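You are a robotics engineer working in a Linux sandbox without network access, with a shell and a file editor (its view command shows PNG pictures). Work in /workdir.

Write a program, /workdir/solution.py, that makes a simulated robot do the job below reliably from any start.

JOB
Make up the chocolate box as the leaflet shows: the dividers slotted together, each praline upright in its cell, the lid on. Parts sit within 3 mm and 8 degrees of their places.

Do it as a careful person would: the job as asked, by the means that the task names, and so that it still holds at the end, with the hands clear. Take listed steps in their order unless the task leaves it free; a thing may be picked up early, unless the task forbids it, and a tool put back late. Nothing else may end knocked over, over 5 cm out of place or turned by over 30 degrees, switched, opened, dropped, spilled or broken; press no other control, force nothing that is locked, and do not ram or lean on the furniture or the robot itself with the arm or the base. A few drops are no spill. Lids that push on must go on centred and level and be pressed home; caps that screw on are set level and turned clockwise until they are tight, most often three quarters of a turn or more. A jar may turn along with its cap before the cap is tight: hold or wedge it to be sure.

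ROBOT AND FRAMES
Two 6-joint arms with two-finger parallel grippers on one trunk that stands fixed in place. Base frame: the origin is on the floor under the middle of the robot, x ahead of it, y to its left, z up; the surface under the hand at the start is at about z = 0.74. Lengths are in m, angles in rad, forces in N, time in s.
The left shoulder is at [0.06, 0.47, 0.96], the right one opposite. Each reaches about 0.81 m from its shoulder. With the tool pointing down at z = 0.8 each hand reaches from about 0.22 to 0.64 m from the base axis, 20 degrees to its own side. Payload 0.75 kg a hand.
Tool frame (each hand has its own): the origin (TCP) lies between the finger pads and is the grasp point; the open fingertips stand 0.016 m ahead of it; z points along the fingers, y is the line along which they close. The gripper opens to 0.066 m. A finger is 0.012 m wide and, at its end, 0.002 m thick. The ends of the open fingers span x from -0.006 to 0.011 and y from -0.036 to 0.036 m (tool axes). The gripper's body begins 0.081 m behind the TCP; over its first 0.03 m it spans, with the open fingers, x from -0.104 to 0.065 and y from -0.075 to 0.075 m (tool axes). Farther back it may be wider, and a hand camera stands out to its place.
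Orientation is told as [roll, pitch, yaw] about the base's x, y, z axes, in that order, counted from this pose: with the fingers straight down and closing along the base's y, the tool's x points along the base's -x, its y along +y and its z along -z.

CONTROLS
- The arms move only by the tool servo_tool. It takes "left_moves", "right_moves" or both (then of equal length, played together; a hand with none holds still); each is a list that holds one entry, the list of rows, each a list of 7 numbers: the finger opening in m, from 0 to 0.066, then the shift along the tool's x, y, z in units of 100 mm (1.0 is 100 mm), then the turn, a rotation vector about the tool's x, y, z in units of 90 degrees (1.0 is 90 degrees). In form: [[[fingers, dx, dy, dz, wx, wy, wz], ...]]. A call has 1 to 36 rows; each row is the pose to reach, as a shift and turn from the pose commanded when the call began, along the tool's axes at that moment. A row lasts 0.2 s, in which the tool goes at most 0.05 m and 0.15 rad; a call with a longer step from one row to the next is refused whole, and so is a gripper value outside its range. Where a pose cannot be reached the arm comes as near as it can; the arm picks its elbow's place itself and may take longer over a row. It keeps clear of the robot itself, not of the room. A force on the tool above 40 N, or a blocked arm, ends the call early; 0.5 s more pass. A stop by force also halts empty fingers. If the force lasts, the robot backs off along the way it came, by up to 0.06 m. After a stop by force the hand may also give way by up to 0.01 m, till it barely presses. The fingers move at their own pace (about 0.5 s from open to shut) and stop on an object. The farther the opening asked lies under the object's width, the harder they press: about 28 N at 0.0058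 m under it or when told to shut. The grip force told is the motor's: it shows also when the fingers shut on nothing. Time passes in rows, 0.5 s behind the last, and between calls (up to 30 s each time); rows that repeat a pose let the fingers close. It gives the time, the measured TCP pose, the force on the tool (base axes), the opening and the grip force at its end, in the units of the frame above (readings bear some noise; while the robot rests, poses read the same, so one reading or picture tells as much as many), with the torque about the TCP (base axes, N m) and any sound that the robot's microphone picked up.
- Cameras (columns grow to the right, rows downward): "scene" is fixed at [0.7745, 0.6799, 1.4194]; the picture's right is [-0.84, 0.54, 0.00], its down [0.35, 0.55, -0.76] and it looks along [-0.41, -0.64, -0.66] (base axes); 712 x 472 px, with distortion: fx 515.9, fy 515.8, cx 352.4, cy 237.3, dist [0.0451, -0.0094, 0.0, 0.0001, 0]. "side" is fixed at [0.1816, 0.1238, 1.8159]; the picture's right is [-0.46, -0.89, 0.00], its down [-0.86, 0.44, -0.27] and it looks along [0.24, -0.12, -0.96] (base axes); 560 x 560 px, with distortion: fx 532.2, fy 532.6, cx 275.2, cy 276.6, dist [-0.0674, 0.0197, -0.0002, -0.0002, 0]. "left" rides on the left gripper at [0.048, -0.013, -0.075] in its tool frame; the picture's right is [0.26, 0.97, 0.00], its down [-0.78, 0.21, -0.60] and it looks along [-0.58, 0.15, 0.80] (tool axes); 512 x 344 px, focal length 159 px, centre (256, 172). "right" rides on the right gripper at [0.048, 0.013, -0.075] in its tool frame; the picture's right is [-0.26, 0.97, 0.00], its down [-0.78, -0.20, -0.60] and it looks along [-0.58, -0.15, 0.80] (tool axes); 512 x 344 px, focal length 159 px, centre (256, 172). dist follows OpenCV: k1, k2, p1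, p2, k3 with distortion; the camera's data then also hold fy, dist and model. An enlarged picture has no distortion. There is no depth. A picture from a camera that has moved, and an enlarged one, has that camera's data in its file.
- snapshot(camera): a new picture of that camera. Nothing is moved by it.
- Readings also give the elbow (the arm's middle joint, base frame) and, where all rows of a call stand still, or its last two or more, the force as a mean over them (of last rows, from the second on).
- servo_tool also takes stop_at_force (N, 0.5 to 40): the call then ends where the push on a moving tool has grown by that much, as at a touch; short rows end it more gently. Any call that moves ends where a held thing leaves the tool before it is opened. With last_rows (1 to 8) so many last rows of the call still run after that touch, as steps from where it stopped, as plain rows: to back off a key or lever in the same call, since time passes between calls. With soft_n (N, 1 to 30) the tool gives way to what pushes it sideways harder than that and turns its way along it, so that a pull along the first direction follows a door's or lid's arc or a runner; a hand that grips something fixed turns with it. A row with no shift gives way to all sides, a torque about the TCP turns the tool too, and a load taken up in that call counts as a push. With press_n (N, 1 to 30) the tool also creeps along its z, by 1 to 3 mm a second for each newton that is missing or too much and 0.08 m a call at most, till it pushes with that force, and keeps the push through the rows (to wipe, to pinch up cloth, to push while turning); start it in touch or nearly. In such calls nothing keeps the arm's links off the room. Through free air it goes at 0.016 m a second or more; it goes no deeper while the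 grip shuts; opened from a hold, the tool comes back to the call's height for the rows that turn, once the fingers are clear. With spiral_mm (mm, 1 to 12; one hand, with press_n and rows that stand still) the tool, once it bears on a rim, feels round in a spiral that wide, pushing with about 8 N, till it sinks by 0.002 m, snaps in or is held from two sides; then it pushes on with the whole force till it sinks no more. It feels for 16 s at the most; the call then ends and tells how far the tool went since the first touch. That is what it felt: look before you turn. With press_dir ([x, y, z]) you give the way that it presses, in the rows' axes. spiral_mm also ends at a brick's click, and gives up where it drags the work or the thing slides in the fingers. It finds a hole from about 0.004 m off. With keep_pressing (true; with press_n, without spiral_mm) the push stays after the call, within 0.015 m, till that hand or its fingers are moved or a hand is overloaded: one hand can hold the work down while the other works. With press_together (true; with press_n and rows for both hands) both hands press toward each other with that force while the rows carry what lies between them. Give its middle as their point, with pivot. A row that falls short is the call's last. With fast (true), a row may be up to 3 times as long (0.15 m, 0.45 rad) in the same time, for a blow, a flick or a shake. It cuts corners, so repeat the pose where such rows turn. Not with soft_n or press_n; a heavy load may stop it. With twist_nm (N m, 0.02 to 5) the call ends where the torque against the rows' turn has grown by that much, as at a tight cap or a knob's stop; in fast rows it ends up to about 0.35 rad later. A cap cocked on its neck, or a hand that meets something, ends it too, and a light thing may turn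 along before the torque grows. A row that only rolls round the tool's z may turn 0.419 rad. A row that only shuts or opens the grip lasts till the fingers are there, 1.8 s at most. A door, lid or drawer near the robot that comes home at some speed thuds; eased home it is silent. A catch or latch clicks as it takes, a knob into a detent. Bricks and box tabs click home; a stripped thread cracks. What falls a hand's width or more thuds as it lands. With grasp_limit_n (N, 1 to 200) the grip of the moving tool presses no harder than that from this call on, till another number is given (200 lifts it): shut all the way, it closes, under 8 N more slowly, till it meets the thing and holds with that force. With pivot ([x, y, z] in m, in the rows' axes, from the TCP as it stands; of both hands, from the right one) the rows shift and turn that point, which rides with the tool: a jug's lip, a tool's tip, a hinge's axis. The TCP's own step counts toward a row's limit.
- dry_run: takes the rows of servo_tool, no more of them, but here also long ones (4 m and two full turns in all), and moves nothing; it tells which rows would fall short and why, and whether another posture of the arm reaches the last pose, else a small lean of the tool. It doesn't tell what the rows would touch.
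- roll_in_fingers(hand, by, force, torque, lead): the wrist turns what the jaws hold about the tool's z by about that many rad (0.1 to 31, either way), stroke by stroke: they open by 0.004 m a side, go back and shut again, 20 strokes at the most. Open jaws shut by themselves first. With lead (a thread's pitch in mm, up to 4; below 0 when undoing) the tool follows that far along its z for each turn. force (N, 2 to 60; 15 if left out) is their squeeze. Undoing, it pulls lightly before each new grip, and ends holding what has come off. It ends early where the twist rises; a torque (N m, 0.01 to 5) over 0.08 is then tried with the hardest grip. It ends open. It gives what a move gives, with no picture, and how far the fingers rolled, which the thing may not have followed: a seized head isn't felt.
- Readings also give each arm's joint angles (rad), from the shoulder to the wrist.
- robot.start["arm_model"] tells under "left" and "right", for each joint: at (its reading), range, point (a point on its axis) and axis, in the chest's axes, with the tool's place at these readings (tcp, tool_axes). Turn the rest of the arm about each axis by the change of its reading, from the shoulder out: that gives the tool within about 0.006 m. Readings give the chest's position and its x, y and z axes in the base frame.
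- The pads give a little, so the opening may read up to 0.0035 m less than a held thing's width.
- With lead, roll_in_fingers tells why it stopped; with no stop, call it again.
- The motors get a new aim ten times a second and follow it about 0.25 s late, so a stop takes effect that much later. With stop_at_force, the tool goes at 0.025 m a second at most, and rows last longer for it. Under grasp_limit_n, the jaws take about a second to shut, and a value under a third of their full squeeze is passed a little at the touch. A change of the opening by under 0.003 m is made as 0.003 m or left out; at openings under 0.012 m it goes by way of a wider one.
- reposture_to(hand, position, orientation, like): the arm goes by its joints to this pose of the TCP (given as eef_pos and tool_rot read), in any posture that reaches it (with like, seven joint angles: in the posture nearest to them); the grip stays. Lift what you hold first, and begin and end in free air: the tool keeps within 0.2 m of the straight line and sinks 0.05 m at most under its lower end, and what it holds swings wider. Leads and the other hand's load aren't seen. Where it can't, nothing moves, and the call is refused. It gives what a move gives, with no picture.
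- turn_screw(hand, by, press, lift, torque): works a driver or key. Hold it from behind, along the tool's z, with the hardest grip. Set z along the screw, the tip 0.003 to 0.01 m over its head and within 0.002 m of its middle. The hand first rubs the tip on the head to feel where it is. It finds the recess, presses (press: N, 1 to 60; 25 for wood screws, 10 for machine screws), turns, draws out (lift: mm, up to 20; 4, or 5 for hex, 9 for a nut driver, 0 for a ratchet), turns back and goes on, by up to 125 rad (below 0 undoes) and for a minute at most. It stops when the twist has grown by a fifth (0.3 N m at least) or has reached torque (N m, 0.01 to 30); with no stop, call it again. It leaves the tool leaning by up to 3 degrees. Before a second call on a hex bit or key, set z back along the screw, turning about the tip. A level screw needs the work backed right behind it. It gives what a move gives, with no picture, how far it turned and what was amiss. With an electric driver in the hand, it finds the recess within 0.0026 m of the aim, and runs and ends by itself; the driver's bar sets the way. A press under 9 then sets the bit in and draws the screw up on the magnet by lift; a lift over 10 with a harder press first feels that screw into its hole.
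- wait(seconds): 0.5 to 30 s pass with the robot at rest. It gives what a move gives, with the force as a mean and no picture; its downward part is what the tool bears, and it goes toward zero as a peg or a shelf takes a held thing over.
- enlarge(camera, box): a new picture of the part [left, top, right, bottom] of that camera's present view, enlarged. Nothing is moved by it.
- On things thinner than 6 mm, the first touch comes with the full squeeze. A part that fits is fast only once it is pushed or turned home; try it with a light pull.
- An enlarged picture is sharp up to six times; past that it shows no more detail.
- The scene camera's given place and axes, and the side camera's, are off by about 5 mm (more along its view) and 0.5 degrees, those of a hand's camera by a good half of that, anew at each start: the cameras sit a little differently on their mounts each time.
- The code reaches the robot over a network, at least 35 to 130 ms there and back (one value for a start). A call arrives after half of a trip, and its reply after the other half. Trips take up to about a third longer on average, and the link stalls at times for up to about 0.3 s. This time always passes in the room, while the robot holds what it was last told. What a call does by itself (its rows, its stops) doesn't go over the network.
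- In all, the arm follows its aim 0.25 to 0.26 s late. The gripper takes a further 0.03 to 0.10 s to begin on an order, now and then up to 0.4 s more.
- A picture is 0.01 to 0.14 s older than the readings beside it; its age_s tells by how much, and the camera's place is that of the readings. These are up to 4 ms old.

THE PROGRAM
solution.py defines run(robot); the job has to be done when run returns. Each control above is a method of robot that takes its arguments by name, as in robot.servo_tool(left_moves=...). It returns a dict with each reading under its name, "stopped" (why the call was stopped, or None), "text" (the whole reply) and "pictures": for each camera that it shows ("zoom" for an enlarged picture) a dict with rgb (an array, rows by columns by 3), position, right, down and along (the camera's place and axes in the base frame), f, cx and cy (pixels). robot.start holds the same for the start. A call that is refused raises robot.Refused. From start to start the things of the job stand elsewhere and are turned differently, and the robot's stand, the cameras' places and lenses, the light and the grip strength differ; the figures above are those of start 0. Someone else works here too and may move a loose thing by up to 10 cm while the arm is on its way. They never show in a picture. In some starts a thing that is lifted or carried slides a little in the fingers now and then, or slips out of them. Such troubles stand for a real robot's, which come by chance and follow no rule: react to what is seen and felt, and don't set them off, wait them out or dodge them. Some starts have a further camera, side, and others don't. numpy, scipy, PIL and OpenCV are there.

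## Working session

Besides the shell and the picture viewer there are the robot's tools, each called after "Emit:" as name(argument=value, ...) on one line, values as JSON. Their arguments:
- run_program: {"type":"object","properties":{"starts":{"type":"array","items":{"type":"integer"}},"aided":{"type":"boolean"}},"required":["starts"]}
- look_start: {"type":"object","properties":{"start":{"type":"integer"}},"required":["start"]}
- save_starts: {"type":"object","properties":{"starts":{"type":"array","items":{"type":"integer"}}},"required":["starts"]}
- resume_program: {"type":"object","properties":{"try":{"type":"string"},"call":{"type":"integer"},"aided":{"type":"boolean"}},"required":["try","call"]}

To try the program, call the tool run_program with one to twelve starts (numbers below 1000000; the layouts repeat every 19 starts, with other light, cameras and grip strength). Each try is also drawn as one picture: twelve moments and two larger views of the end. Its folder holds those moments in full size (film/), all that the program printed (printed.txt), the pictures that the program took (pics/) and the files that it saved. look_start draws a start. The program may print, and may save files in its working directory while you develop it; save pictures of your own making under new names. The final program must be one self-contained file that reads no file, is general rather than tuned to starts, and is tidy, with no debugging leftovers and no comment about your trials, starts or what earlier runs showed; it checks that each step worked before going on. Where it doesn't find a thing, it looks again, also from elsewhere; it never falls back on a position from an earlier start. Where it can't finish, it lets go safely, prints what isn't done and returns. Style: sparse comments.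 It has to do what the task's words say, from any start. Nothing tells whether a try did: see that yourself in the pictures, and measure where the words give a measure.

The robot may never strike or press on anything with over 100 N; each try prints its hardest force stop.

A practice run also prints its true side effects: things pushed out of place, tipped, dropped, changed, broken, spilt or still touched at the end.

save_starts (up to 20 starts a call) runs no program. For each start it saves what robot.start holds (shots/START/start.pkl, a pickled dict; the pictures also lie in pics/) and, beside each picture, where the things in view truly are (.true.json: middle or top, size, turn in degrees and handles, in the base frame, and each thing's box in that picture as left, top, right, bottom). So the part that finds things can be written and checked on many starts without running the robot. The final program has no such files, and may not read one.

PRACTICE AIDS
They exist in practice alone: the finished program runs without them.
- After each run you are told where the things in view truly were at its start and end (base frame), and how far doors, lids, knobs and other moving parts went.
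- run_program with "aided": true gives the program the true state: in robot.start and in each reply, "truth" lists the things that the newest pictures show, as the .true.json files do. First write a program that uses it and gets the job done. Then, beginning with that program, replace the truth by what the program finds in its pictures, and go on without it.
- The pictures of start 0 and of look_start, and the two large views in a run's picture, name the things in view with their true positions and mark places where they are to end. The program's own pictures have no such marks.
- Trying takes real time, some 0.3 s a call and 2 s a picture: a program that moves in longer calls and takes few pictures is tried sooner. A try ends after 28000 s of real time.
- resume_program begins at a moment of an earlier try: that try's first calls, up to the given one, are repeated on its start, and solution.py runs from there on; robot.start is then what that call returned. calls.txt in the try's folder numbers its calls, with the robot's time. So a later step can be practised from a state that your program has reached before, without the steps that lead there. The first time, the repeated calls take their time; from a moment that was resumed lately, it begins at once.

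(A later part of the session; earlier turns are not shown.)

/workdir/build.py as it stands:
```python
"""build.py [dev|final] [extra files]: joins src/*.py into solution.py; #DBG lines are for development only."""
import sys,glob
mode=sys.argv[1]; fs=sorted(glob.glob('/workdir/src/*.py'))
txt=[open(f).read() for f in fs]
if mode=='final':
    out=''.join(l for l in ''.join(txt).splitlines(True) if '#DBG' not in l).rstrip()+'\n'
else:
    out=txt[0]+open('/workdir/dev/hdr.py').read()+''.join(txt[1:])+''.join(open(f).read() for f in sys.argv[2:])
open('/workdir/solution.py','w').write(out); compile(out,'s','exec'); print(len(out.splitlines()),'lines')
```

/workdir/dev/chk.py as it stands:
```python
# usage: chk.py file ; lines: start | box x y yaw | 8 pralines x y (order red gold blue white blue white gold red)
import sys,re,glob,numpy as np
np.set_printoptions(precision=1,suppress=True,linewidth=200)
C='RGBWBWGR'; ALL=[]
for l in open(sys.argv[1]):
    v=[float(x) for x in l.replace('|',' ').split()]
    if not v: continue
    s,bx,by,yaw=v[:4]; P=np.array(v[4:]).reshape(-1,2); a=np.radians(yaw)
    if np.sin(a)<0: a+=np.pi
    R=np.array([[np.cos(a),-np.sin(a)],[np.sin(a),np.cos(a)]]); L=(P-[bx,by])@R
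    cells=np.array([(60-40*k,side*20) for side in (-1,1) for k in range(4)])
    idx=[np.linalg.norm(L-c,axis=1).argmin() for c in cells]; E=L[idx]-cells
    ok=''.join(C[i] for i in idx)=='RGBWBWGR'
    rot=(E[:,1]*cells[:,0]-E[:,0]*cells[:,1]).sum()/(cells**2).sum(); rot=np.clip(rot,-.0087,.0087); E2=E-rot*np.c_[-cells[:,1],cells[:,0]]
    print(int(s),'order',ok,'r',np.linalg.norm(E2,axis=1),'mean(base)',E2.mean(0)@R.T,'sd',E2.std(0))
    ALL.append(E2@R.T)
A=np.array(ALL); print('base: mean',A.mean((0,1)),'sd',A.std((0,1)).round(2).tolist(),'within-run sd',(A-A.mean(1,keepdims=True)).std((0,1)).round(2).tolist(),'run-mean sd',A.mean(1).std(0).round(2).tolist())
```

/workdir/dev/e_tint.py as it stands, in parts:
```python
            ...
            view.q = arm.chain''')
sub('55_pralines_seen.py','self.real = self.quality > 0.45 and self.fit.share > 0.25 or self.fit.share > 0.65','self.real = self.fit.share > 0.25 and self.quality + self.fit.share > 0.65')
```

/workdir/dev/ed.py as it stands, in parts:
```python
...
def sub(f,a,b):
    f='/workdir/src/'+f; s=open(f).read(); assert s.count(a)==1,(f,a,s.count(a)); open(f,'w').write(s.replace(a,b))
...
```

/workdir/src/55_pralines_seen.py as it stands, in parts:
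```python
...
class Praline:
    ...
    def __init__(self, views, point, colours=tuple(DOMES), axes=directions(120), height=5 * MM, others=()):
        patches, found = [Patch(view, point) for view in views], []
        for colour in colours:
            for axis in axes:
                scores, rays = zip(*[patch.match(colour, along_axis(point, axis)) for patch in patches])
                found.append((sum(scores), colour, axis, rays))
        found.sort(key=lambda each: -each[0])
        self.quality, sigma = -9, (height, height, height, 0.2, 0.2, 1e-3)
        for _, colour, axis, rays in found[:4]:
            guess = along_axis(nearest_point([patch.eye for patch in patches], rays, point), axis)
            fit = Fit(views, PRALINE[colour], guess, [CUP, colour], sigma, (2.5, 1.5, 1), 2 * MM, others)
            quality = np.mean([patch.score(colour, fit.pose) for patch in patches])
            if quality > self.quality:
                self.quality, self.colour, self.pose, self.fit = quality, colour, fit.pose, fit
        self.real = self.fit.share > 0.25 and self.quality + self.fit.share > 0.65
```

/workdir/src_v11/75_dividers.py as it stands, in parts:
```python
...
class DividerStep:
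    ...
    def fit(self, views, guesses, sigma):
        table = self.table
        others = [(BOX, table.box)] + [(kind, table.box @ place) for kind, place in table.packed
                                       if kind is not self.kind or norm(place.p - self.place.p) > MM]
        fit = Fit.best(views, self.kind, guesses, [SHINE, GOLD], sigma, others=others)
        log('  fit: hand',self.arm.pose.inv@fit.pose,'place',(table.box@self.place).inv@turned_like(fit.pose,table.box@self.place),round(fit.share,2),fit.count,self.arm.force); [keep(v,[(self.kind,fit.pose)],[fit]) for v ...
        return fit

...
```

```bash
cd /workdir/dev; cat t_s3.py; python3 t_s3.py 043 2>&1 | tail -30; for s in 181 182 185 189 192; do echo == $s; grep -E 'CHECK|ON TOP|blocked|STEP (the long|short)' ../runs/043_start$s/log.txt | cut -c1-150; done
```

```text
import re,glob,numpy as np
rows=[]
for f in sorted(glob.glob('/workdir/runs/0[34]*/log.txt')+glob.glob('/workdir/runs/027*/log.txt')):
    t=open(f).read()
    for m in re.finditer(r'STEP (short divider \d|the long divider)(.*?)(?=STEP|\Z)',t,re.S):
        b=m.group(2); num=lambda s:[float(x) for x in s.split()]
        p=re.search(r'pinched \S+ <\[(.*?)\]',b)
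        if not p: continue
        b=b[p.start():]; end=re.search(r' seat \d <\[(.*?)\].*?> \[(.*?)\]',b)
        if not end: continue
        ms=[re.findall(r'fit: hand <\[(.*?)\]',s) for s in re.split(r'watch.*\n.*watch',b[:end.start()])[1:]]
        zs=[num(x[-1])[2] for x in ms if x]; xs=[num(x[-1])[0] for x in ms if x]
        if len(zs)>=3: rows.append((f.split('/')[-2],m.group(1),num(p.group(1))[2],zs[:3],num(p.group(1))[0],xs[:3],num(end.group(1))[2],num(end.group(2))[2]))
for kind in ('short','the long'):
    R=[r for r in rows if r[1].startswith(kind)]; d=np.array([[z-r[2] for z in r[3]] for r in R])
    print(kind,len(R),'dz mean',d.mean(0).round(2),'sd',d.std(0).round(2))
    for r,x in zip(R,d):
        if abs(x).max()>2.2 or abs(x[1]-x[0])>1.5: print('  ',r)
   ('040_start168', 'short divider 2', 30.2, [24.8, 24.1, 24.1], 12.5, [12.4, 12.4, 12.4], 6.8, 12.0)
   ('042_start172', 'short divider 1', 30.4, [30.0, 26.1, 26.2], 12.0, [18.1, 18.0, 18.1], 3.9, 7.4)
   ('042_start172', 'short divider 2', 32.0, [26.7, 24.1, 24.1], 11.3, [11.6, 11.6, 11.5], 6.6, 10.5)
   ('042_start191', 'short divider 1', 28.9, [30.0, 27.7, 27.7], 12.0, [11.9, 11.9, 12.0], 2.3, 5.8)
   ('043_start187', 'short divider 2', 29.7, [30.0, 28.4, 28.4], 11.5, [0.7, 1.2, 0.9], 8.6, 4.7)
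   ('043_start192', 'short divider 3', 30.4, [28.5, 28.5, 28.0], 11.8, [12.1, 11.9, 12.1], 1.5, 4.5)
the long 105 dz mean [-0.43 -0.69 -0.51] sd [1.46 1.47 1.51]
   ('027_start85', 'the long divider', 28.3, [27.7, 26.0, 26.1], -20.1, [-19.6, -19.8, -19.8], 2.3, -0.9)
   ('027_start90', 'the long divider', 32.0, [28.8, 28.3, 28.5], -20.1, [-20.2, -19.6, -20.1], 1.6, 2.3)
   ('027_start92', 'the long divider', 27.3, [26.1, 25.0, 25.1], -20.5, [-19.4, -19.5, -20.0], 2.3, -2.6)
   ('027_start94', 'the long divider', 27.3, [24.8, 23.3, 24.6], -19.8, [-17.5, -17.3, -17.6], 1.1, 2.5)
   ('027_start95', 'the long divider', 27.9, [25.2, 24.5, 24.7], -19.3, [-19.4, -19.7, -20.2], 1.9, -1.6)
   ('031_start109', 'the long divider', 28.8, [26.1, 26.3, 26.5], -21.0, [-20.0, -20.0, -20.2], 1.0, 3.6)
   ('031_start110', 'the long divider', 28.0, [30.5, 29.3, 30.3], -19.6, [-15.7, -16.7, -16.4], 1.0, 2.4)
   ('031_start111', 'the long divider', 29.8, [28.5, 27.5, 27.7], -21.6, [-20.9, -21.9, -22.2], 1.1, 2.0)
   ('031_start113', 'the long divider', 28.4, [23.8, 24.0, 23.7], -20.4, [-17.8, -18.3, -18.4], 1.8, -0.6)
   ('033_start115', 'the long divider', 30.3, [26.9, 27.6, 27.6], -19.7, [-21.2, -21.0, -21.3], 1.9, -1.2)
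   ('034_start115', 'the long divider', 31.6, [29.3, 29.0, 29.1], -19.4, [-21.3, -21.1, -21.6], 1.7, -0.7)
   ('034_start116', 'the long divider', 28.2, [25.2, 25.1, 25.2], -19.8, [-20.4, -20.1, -20.2], 2.0, -1.0)
   ('035_start123', 'the long divider', 28.2, [26.4, 25.8, 26.0], -20.2, [-19.4, -19.5, -19.5], 2.2, 2.7)
   ('035_start128', 'the long divider', 28.1, [25.6, 25.7, 26.1], -19.4, [-18.6, -18.4, -19.3], 1.9, -0.9)
   ('035_start133', 'the long divider', 28.9, [27.2, 26.4, 26.7], -20.7, [-19.0, -19.0, -19.3], 2.7, -1.5)
   ('036_start117', 'the long divider', 27.2, [27.4, 25.9, 22.7], -19.9, [-20.0, -20.6, -22.2], 0.6, 4.8)
   ('037_start135', 'the long divider', 28.2, [24.3, 25.1, 25.1], -18.7, [-19.8, -19.8, -20.2], 2.0, -0.6)
   ('037_start144', 'the long divider', 28.4, [29.0, 27.3, 28.2], -19.7, [-16.5, -17.5, -17.2], 1.6, -1.2)
   ('040_start152', 'the long divider', 27.2, [25.1, 24.8, 24.9], -20.5, [-20.1, -19.9, -20.1], 2.2, -1.0)
   ('040_start154', 'the long divider', 27.6, [25.4, 26.2, 26.4], -20.2, [-20.0, -20.0, -20.3], 2.1, -2.8)
   ('043_start181', 'the long divider', 27.8, [31.0, 31.2, 31.6], -19.6, [-18.8, -18.0, -18.3], 1.4, 0.0)
   ('043_start185', 'the long divider', 27.6, [25.8, 24.4, 24.6], -19.7, [-19.6, -19.9, -20.1], 2.5, -1.6)
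   ('043_start190', 'the long divider', 28.5, [30.1, 30.8, 30.9], -20.1, [-17.4, -16.9, -17.2], 1.1, -0.9)
== 181
STEP the long divider 297.3
 CHECK 157 <[0.2 1.4 0.1] [0.6 0.1 0.2]> 1.5
 CHECK 157 <[0.5 0.2 0.1] [-0.1  0.1  0. ]> 0.2
STEP short divider 1 350.5
  ON TOP 0.02 [ 0.  -0.6 10.3]
 CHECK 77 <[-0.7 -0.7  0. ] [ 0.2 -0.1  0.8]> 1.3
STEP short divider 2 421.0
 CHECK 77 <[-0.1 -0.5  0. ] [-0.3  0.   0.1]> 0.4
STEP short divider 3 476.6
 CHECK 77 <[0.4 0.5 0.4] [ 0.1 -0.1 -0.2]> 0.6
== 182
STEP the long divider 258.8
 CHECK 157 <[-0.5  1.  -0.3] [-0.7  0.1  0.8]> 1.7
 CHECK 157 <[-0.6  0.9 -0.3] [-0.8  0.   0.4]> 1.3
 CHECK 157 <[-0.5 -0.2 -0.3] [-1.   0.1  0.2]> 0.2
STEP short divider 1 319.5
 CHECK 77 <[0.  0.7 0.4] [0.1 0.  1.3]> 1.6
STEP short divider 2 371.9
 CHECK 77 <[-0.1  0.6  0.4] [-0.8  0.3 -0.2]> 0.9
STEP short divider 3 415.3
 CHECK 77 <[0.3 0.  0.1] [ 0.   0.3 -0. ]> 0.0
== 185
STEP the long divider 292.1
 CHECK 157 <[-0.7  1.2 -0. ] [0.5 0.  0.2]> 1.3
 CHECK 157 <[ 0.3  3.  -0. ] [0.7 0.1 0.5]> 3.2
 CHECK 157 <[ 0.3  0.5 -0. ] [0.4 0.1 0.1]> 0.5
STEP short divider 1 359.4
 CHECK 77 <[ 0.3 -0.8  0. ] [-0.2 -0.1  0.3]> 1.0
STEP short divider 2 414.9
 CHECK 77 <[-0.  -0.7  0. ] [-0.4 -0.1 -0. ]> 0.6
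STEP short divider 3 464.8
 CHECK 77 <[ 0.4 -1.   0.4] [-0.3 -0.  -0.1]> 1.0
== 189
STEP the long divider 246.7
 CHECK 157 <[-0.6  0.8 -0.1] [0.1 0.  0.4]> 1.1
 CHECK 157 <[-0.3 -0.7  0.1] [0.6 0.1 0.3]> 1.0
 CHECK 157 <[-0.2  0.2  0.1] [ 0.3  0.1 -0.7]> 0.7
STEP short divider 1 329.8
 CHECK 77 <[ 0.1 -0.1  0.1] [0.3 0.2 0. ]> 0.2
STEP short divider 2 378.4
 CHECK 77 <[-0.5  0.1  0.2] [-0.5  0.3 -0.1]> 0.3
STEP short divider 3 425.1
 CHECK 77 <[-0.1 -0.3  0.2] [-0.1 -0.1 -0.1]> 0.3
== 192
STEP the long divider 251.4
 CHECK 157 <[0.1 1.3 0.3] [ 0.2 -0.1 -0.3]> 1.5
 CHECK 157 <[-0.4  0.8  0.3] [ 0.5  0.  -0.3]> 0.9
STEP short divider 1 329.3
 CHECK 77 <[-0.1 -1.   0.3] [ 0.2  0.3 -0.4]> 1.3
STEP short divider 2 382.7
 CHECK 77 <[-0.5 -0.5  0.2] [0.1 0.  0. ]> 0.6
STEP short divider 3 456.1
 CHECK 77 <[-0.3 -0.3  0.8] [ 0.5 -0.2  0.8]> 0.9
```

```bash
cd /workdir/dev; python3 - <<'E'
from ed import *
sub('55_pralines_seen.py','self.quality + self.fit.share > 0.65','max(self.quality, 0) + self.fit.share > 0.65')
E
awk '/STEP short divider 2/{p=1} /STEP short divider 3/{p=0} p' ../runs/043_start187/log.txt | cut -c1-220; echo; awk '/STEP short divider 1/{p=1} /STEP short divider 2/{p=0} p' ../runs/043_start181/log.txt | cut -c1-220
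```

```text
STEP short divider 2 357.1
close 101 <[476.3 295.1 745.3] [  0.   -0.  -99.4]> 0.62 144
close 102 <[476.8 295.1 745.4] [  1.   -1.2 -99.4]> 0.73 162
     trim 0 True [-0.  -0.3  0.   0. ] [-0.  -0.3  0. ] [-0.  -0.3  0. ]
pinched 0.8 <[11.5  0.  29.7] [ -0.6 180.   -2.4]>
  watch 103 <[305.6  35.4 740.2] [  0.   -0.2 -89.4]> 0.98 231
  watch 104 <[305.8  36.5 739.4] [  0.3  -0.2 -89.4]> 0.94 300
  fit: hand <[11.7 -0.9 30. ] [  0.  179.7  -0.1]> place <[ 1.  -0.5 38.9] [  0.3  -0.5 -20.3]> 0.53 131 [0.4 0.  3. ]
  fit: hand <[ 0.7 -1.  30. ] [ -0.2 179.7  -0.1]> place <[11.3 -4.4 39. ] [  0.4  -0.5 -20.4]> 0.85 191 [0.4 0.  3. ]
  slot [40.57 -0.38 13.96] 0.89 521
     trim 0 True [-0.2 -0.4  0.9 -0.1] [-0.2 -0.4  0.9] [-0.2 -0.4  0.9]
  watch 105 <[305.5  35.2 741. ] [ -0.2  -0.  -89.5]> 0.97 288
  watch 106 <[305.7  36.5 739.8] [  0.5  -0.  -89.3]> 0.94 241
  fit: hand <[ 1.2 -0.7 28.4] [  0.2 179.3  -0.3]> place <[-0.3  0.4 29.5] [ -0.2  -0.4 -19.6]> 0.78 177 [-6.4 12.9  1.6]
  fit: hand <[ 1.2 -0.6 28.4] [  0.4 179.2  -0.4]> place <[-0.3  0.5 29.6] [ -0.1  -0.5 -19.5]> 0.77 175 [-6.4 12.9  1.6]
  slot [40.73 -0.51 13.8 ] 0.81 398
     trim 2 True [ 0.7 -0.7  1.1 -0.3] [-0.8 -1.6 -2.4] [ 0.7 -0.7  1.1]
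     trim 3 True [ 0.1 -0.3  0.3 -0. ] [-1.1 -1.5 -1.6] [ 0.1 -0.3  0.3]
     trim 0 True [-0.3 -0.2  1.1 -0. ] [-0.3 -0.2  1.1] [-0.3 -0.2  1.1]
  watch 107 <[305.5  35.2 740.9] [ -0.3  -0.2 -89.5]> 0.92 268
  watch 108 <[305.7  36.5 740. ] [  0.5   0.2 -89.3]> 0.91 149
  fit: hand <[ 1.1 -0.1 28.4] [  0.3 179.3  -0.3]> place <[ 0.2  0.2 12.1] [-0.5 -0.2 -0. ]> 0.67 88 [-2.1  4.2  3.9]
  fit: hand <[ 0.9 -0.1 28.4] [  0.3 179.4  -0.4]> place <[ 0.4  0.2 12.1] [-0.5 -0.2 -0. ]> 0.65 89 [-2.1  4.2  3.9]
  slot [40.77 -0.55 13.71] 0.82 394
     trim 2 True [ 0.4  0.3 -0.2  0. ] [-1.8 -0.3 -1.2] [ 0.4  0.3 -0.2]
  mouth <[ 0.1 -0.1  8.8] [-0.3 -0.2  0.1]> [-5.5 10.7  6.3]
     trim 6 True [-1.8 -1.  -3.6 -0.1] [-2.  -1.  -3.8] [ 0.2 -0.6 -3.5]
  seat 0 <[-1.1  1.6  8.6] [-0.7 -0.5  0.1]> [-7.5 13.6  4.7] 0.8
  watch 109 <[306.5  33.7 741. ] [ -0.3  -0.1 -89.6]> 0.94 280
  watch 110 <[306.6  34.8 740. ] [  0.5   0.2 -89.5]> 0.91 158
  fit: hand <[ 0.9 -0.4 28.4] [  0.3 179.4  -0.6]> place <[-0.1 -0.4 14.7] [ 0.2 -0.1  0.2]> 0.78 138 [  9.2 -16.   -5.3]
  fit: hand <[ 0.9 -0.4 28.4] [  0.3 179.4  -0.6]> place <[-0.1 -0.4 14.7] [ 0.2 -0.   0.2]> 0.78 138 [  9.2 -16.   -5.3]
  slot [39.91  0.74 13.77] 0.83 438
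     trim 12 True [-0.8  0.2 -1.  -0.2] [-1.6  0.2 -2.1] [ 1.2  0.7 -0.1]
  mouth <[-1.8  1.5  8.7] [0.1 0.  0.1]> [ 0.  -2.3  5.6]
     trim 6 False [-2.4 -0.3 -3.1 -0.1] [-2.4 -0.3 -3.7] [-1.9 -0.2 -3.1]
  seat 1 <[-2.1  2.   8.1] [-0.1 -0.1  0.1]> [-2.4  4.  11. ] 0.8
  watch 111 <[307.5  34.  740.7] [ -0.3  -0.1 -89. ]> 0.95 281
  watch 112 <[307.9  35.  739.9] [  0.5   0.2 -88.9]> 0.91 154
  fit: hand <[ 0.7 -0.5 28.6] [  0.4 179.4  -0.7]> place <[ 0.1  0.4 13.1] [ 0.3  0.  -0.5]> 0.8 126 [  8.4 -16.2  -4.8]
  fit: hand <[ 0.8 -0.5 28.6] [  0.4 179.4  -0.7]> place <[ 0.1  0.3 13. ] [ 0.2  0.  -0.5]> 0.8 126 [  8.4 -16.2  -4.8]
  slot [40.22  0.62 13.69] 0.86 438
     trim 7 True [-0.1 -0.4  0.5 -0.4] [-1.5 -0.6 -1.4] [-0.1  0.9  1.2]
  mouth <[-1.9  1.   8.3] [ 0.1 -0.1  0.3]> [ 4.2 -8.1  9.5]
     trim 6 False [-2.4 -0.9 -3.5 -0.3] [-2.4 -0.9 -3.5] [-1.3 -0.7 -3.3]
  seat 2 <[-2.5  1.9  8.5] [ 0.1 -0.1  0.3]> [-0.4  0.5  9.3] 0.8
  watch 113 <[309.2  32.9 740.9] [ -0.3  -0.2 -88.6]> 0.93 279
  watch 114 <[309.5  33.9 739.9] [  0.5   0.2 -88.4]> 0.9 157
  fit: hand <[ 0.7 -0.4 28.6] [  0.2 179.4  -0.6]> place <[ 0.8 -1.9 13.6] [-0.1 -0.2 -0.4]> 0.66 108 [  8.2 -15.3  -6.9]
  fit: hand <[ 0.8 -0.5 28.6] [  0.1 179.4  -0.5]> place <[ 0.8 -1.9 13.6] [-0.1 -0.1 -0.4]> 0.67 108 [  8.2 -15.3  -6.9]
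  slot [39.52  0.05 13.76] 0.83 422
     trim 1 True [ 0.3  0.  -0.4 -0.1] [ 0.3 -0.1 -1.1] [ 1.4  0.  -0.4]
  mouth <[-1.1  1.7  8.6] [0.7 0.2 0. ]> [-5.2 10.4  4.9]
     trim 6 False [-2.7 -0.  -3.3 -0.1] [-2.8 -0.2 -3.6] [-2.1  0.1 -3.2]
  seat 3 <[-1.3  2.2  8.3] [ 0.3 -0.   0.1]> [-5.4 11.4  8.4] 0.8
  watch 115 <[310.3  31.5 740.2] [ -0.1   0.  -88.4]> 0.99 299
  watch 116 <[310.5  32.8 739.7] [  0.3   0.1 -88.3]> 0.89 381
  fit: hand <[  9.4 -56.1  75.5] [179.7   0.8  -0.4]> place <[-0.6 -0.5  0.2] [-0.1 -0.1 -0.6]> 0.91 235 [ 1.5 -2.4  4.2]
 CHECK 77 <[-0.6 -0.5  0.2] [-0.1 -0.1 -0.6]> 0.9

STEP short divider 1 350.5
close 103 <[489.5 400.8 744.7] [ -0.    0.  -90.1]> 0.86 190
close 104 <[489.5 400.7 744.9] [  0.7  -0.6 -90.1]> 0.84 189
     trim 1 True [ 0.1 -0.1  0.7 -0.1] [-0.1 -1.9  0. ] [ 0.1 -0.1  0.7]
pinched 0.8 <[12.4  0.4 30.3] [  -0.1 -179.9    1.7]>
  watch 105 <[303.6  37.1 740.9] [ -0.1  -0.  -90.7]> 0.98 348
  watch 106 <[303.4  38.2 740.3] [  0.2   0.2 -90.4]> 0.94 345
  fit: hand <[12.6 -1.1 29.7] [  0.1 179.8  -0.2]> place <[ 3.5 -0.7 37.8] [ -0.3  -0.6 -19.9]> 0.84 255 [-1.9  4.4  3.2]
  fit: hand <[12.8 -1.2 29.7] [ -0.1 179.9  -0.3]> place <[ 3.4 -0.7 37.8] [ -0.3  -0.5 -20. ]> 0.83 249 [-1.9  4.4  3.2]
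  slot [ 0.37  0.17 13.85] 0.89 497
     trim 4 True [-0.5  1.1 -1.   0.3] [-0.5  1.1 -1.7] [1.  2.  1.3]
  watch 107 <[303.4  36.7 740.8] [ -0.   -0.  -90.7]> 0.91 306
  watch 108 <[303.4  38.2 740.3] [  0.2   0.1 -90.5]> 0.9 329
  fit: hand <[12.9 -0.9 29.4] [ -0.1 179.9  -0.3]> place <[ 0.4  0.9 31.2] [ -0.2  -0.3 -20.3]> 0.83 247 [ 1.2 -2.4  2.7]
  fit: hand <[12.8 -0.8 29.4] [ -0.  179.9  -0.4]> place <[ 0.4  1.  31.3] [ -0.2  -0.3 -20.2]> 0.84 248 [ 1.2 -2.4  2.7]
  slot [ 0.35  0.15 13.87] 0.91 496
     trim 0 True [ 0.9 -0.6  0.5 -0.3] [ 0.9 -0.6  0.5] [ 0.9 -0.6  0.5]
     trim 2 True [-0.9 -0.5  0.2 -0.2] [-1.2 -0.8 -1.8] [ 1.5 -0.5  1. ]
     trim 9 True [-0.5 -0.8 -1.2  0. ] [-2.2 -1.8 -3. ] [-0.4 -0.8 -1. ]
  ON TOP 0.02 [ 0.  -0.6 10.3]
  watch 109 <[303.9  36.7 740.7] [ -0.1   0.1 -90.6]> 0.97 335
  watch 110 <[303.9  38.1 740.4] [  0.2   0.2 -90.4]> 0.9 331
  fit: hand <[12.7 -1.  28.7] [  -0.  -172.7    0.5]> place <[ 2.6  2.9 38.3] [  1.5   7.5 -20.4]> 0.58 167 [-0.1 -1.6  4.4]
  fit: hand <[14.8 -1.  28.4] [  -0.  -172.7    0.6]> place <[ 0.7  3.6 38.6] [  1.5   7.5 -20.4]> 0.75 217 [-0.1 -1.6  4.4]
  slot [ 0.08  0.27 13.84] 0.86 479
     trim 4 True [-0.   0.5  0.7 -0. ] [-1.5  0.5  0.7] [-0.   2.3  0.8]
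  watch 111 <[303.7  36.9 740.8] [  0.1   0.2 -90.7]> 0.99 354
  watch 112 <[303.8  38.1 740.4] [  0.2   0.1 -90.4]> 0.89 326
  fit: hand <[14.9 -0.9 28.1] [   0.2 -172.6    0.6]> place <[-0.1  0.5 29.3] [  0.3   0.3 -20.1]> 0.8 233 [ 0.8 -0.5 -2.2]
  fit: hand <[14.8 -0.8 28.1] [   0.1 -172.6    0.7]> place <[-0.1  0.5 29.3] [  0.3   0.2 -20. ]> 0.79 232 [ 0.8 -0.5 -2.2]
  slot [-0.03  0.28 13.83] 0.83 494
     trim 0 True [ 0.5 -0.6  0.4 -0. ] [ 0.5 -0.6  0.4] [ 0.5 -0.6  0.4]
     trim 1 True [-0.9 -0.4  0.2 -0.2] [-2.9 -0.6 -1.9] [-0.9 -0.4  0.2]
     trim 1 True [0.7 0.8 1.2 0.2] [0.7 0.8 0.1] [2.  0.9 1.2]
  watch 113 <[303.1  36.8 740.8] [ -0.5  -0.4 -90.4]> 0.98 279
  watch 114 <[303.2  37.7 740.3] [  0.1   0.  -90.2]> 0.89 274
  fit: hand <[14.8 -0.2 27.3] [   0.4 -172.4    0.5]> place <[ 0.1  0.5 12.6] [-1.1  0.3 -0.6]> 0.8 204 [-5.2  8.6  3. ]
  fit: hand <[14.8 -0.1 27.2] [   0.2 -172.4    0.6]> place <[ 0.1  0.6 12.7] [-1.   0.3 -0.5]> 0.84 212 [-5.2  8.6  3. ]
  slot [ 0.43  0.27 13.8 ] 0.8 409
     trim 2 True [0.3 0.5 0.7 0.1] [-0.1  0.5  0.7] [0.3 1.3 1.8]
  mouth <[-0.5  0.6  6. ] [0.1 0.  0.1]> [ 1.1 -1.8  3.6]
     trim 0 True [-0.4 -0.1 -1.  -0.1] [-0.4 -0.1 -1. ] [-0.4 -0.1 -1. ]
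  seat 0 <[-0.5 -0.7  1.7] [-0.1  0.1  0.1]> [ 0.9 -1.9  3.5] 0.8
  watch 115 <[302.8  36.4 740.8] [ -0.3   0.1 -90.6]> 0.87 291
  watch 116 <[303.   38.  740.4] [  0.2   0.2 -90.3]> 0.9 384
  fit: hand <[ 11.5 -53.9  76.9] [-179.6    1.2    0.4]> place <[-0.7 -0.7  0. ] [ 0.2 -0.1  0.8]> 0.86 233 [ 0.4 -0.7  3. ]
 CHECK 77 <[-0.7 -0.7  0. ] [ 0.2 -0.1  0.8]> 1.3
```

```bash
cd /workdir; python3 build.py dev; cat > dev/r043.txt <<'E'
181 328 15 91 | 347 77 309 -6 347 -5 348 -44 307 75 308 34 347 36 309 -46
182 313 80 150 | 356 32 306 107 252 92 287 74 340 86 375 66 321 52 271 127
184 366 64 -30 | 408 16 374 38 304 76 427 51 392 72 338 57 359 92 323 112
185 319 13 89 | 298 -46 339 32 338 -8 300 33 300 73 338 -48 299 -7 340 72
186 355 97 -23 | 307 137 345 123 381 107 418 92 292 100 330 87 367 71 403 55
187 319 28 91 | 300 -33 339 49 339 7 339 -33 299 87 299 49 300 7 338 89
188 296 22 -66 | 290 86 305 49 323 12 338 -24 254 69 269 32 285 -5 303 -40
189 365 87 148 | 324 135 359 114 393 94 338 81 304 101 426 72 372 59 405 39
190 316 29 -90 | 297 -32 297 8 335 8 336 -33 297 89 295 48 336 49 336 90
192 317 28 -90 | 337 88 297 8 297 88 337 -31 337 9 298 48 337 48 297 -32
193 364 59 150 | 407 11 372 32 391 65 336 52 302 71 427 46 357 86 322 106
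E
python3 dev/chk.py dev/r043.txt
```

```text
2295 lines
181 order True r [1.7 0.9 1.4 1.2 0.4 0.7 0.9 0.7] mean(base) [-0.2  0.1] sd [0.8 0.6]
182 order True r [0.5 0.4 1.3 1.1 1.3 1.8 1.  1.3] mean(base) [ 0.5 -0.5] sd [0.4 0.8]
184 order True r [1.2 0.8 1.5 1.1 0.6 0.8 1.5 0.8] mean(base) [-0.4  0.3] sd [0.6 0.7]
185 order True r [0.6 0.7 0.9 0.6 0.4 0.7 0.6 0.6] mean(base) [ 0.  -0.4] sd [0.4 0.4]
186 order True r [1.5 0.8 0.8 0.5 1.5 1.4 1.2 0.6] mean(base) [ 0.4 -0.5] sd [0.3 0.9]
187 order True r [0.9 0.8 1.2 1.3 1.  1.2 1.2 0.9] mean(base) [ 0.1 -0.2] sd [0.9 0.5]
188 order True r [1.1 1.2 0.6 1.  0.9 0.6 1.1 1.2] mean(base) [-0.1  0.4] sd [0.4 0.8]
189 order True r [0.6 0.8 0.7 0.8 0.7 0.8 0.7 0.8] mean(base) [ 0.1 -0.1] sd [0.5 0.5]
190 order True r [1.  0.1 1.5 2.  1.1 1.4 1.4 1.3] mean(base) [ 0.1 -0.6] sd [0.9 0.8]
192 order True r [0.1 0.  1.  1.  0.1 1.  0.  0.1] mean(base) [0.1 0.2] sd [0.4 0.3]
193 order True r [0.2 0.5 1.4 1.1 0.6 0.8 0.7 1.2] mean(base) [ 0.2 -0.4] sd [0.6 0.5]
base: mean [ 0.1 -0.2] sd [0.63, 0.74] within-run sd [0.58, 0.66] run-mean sd [0.25, 0.34]
```

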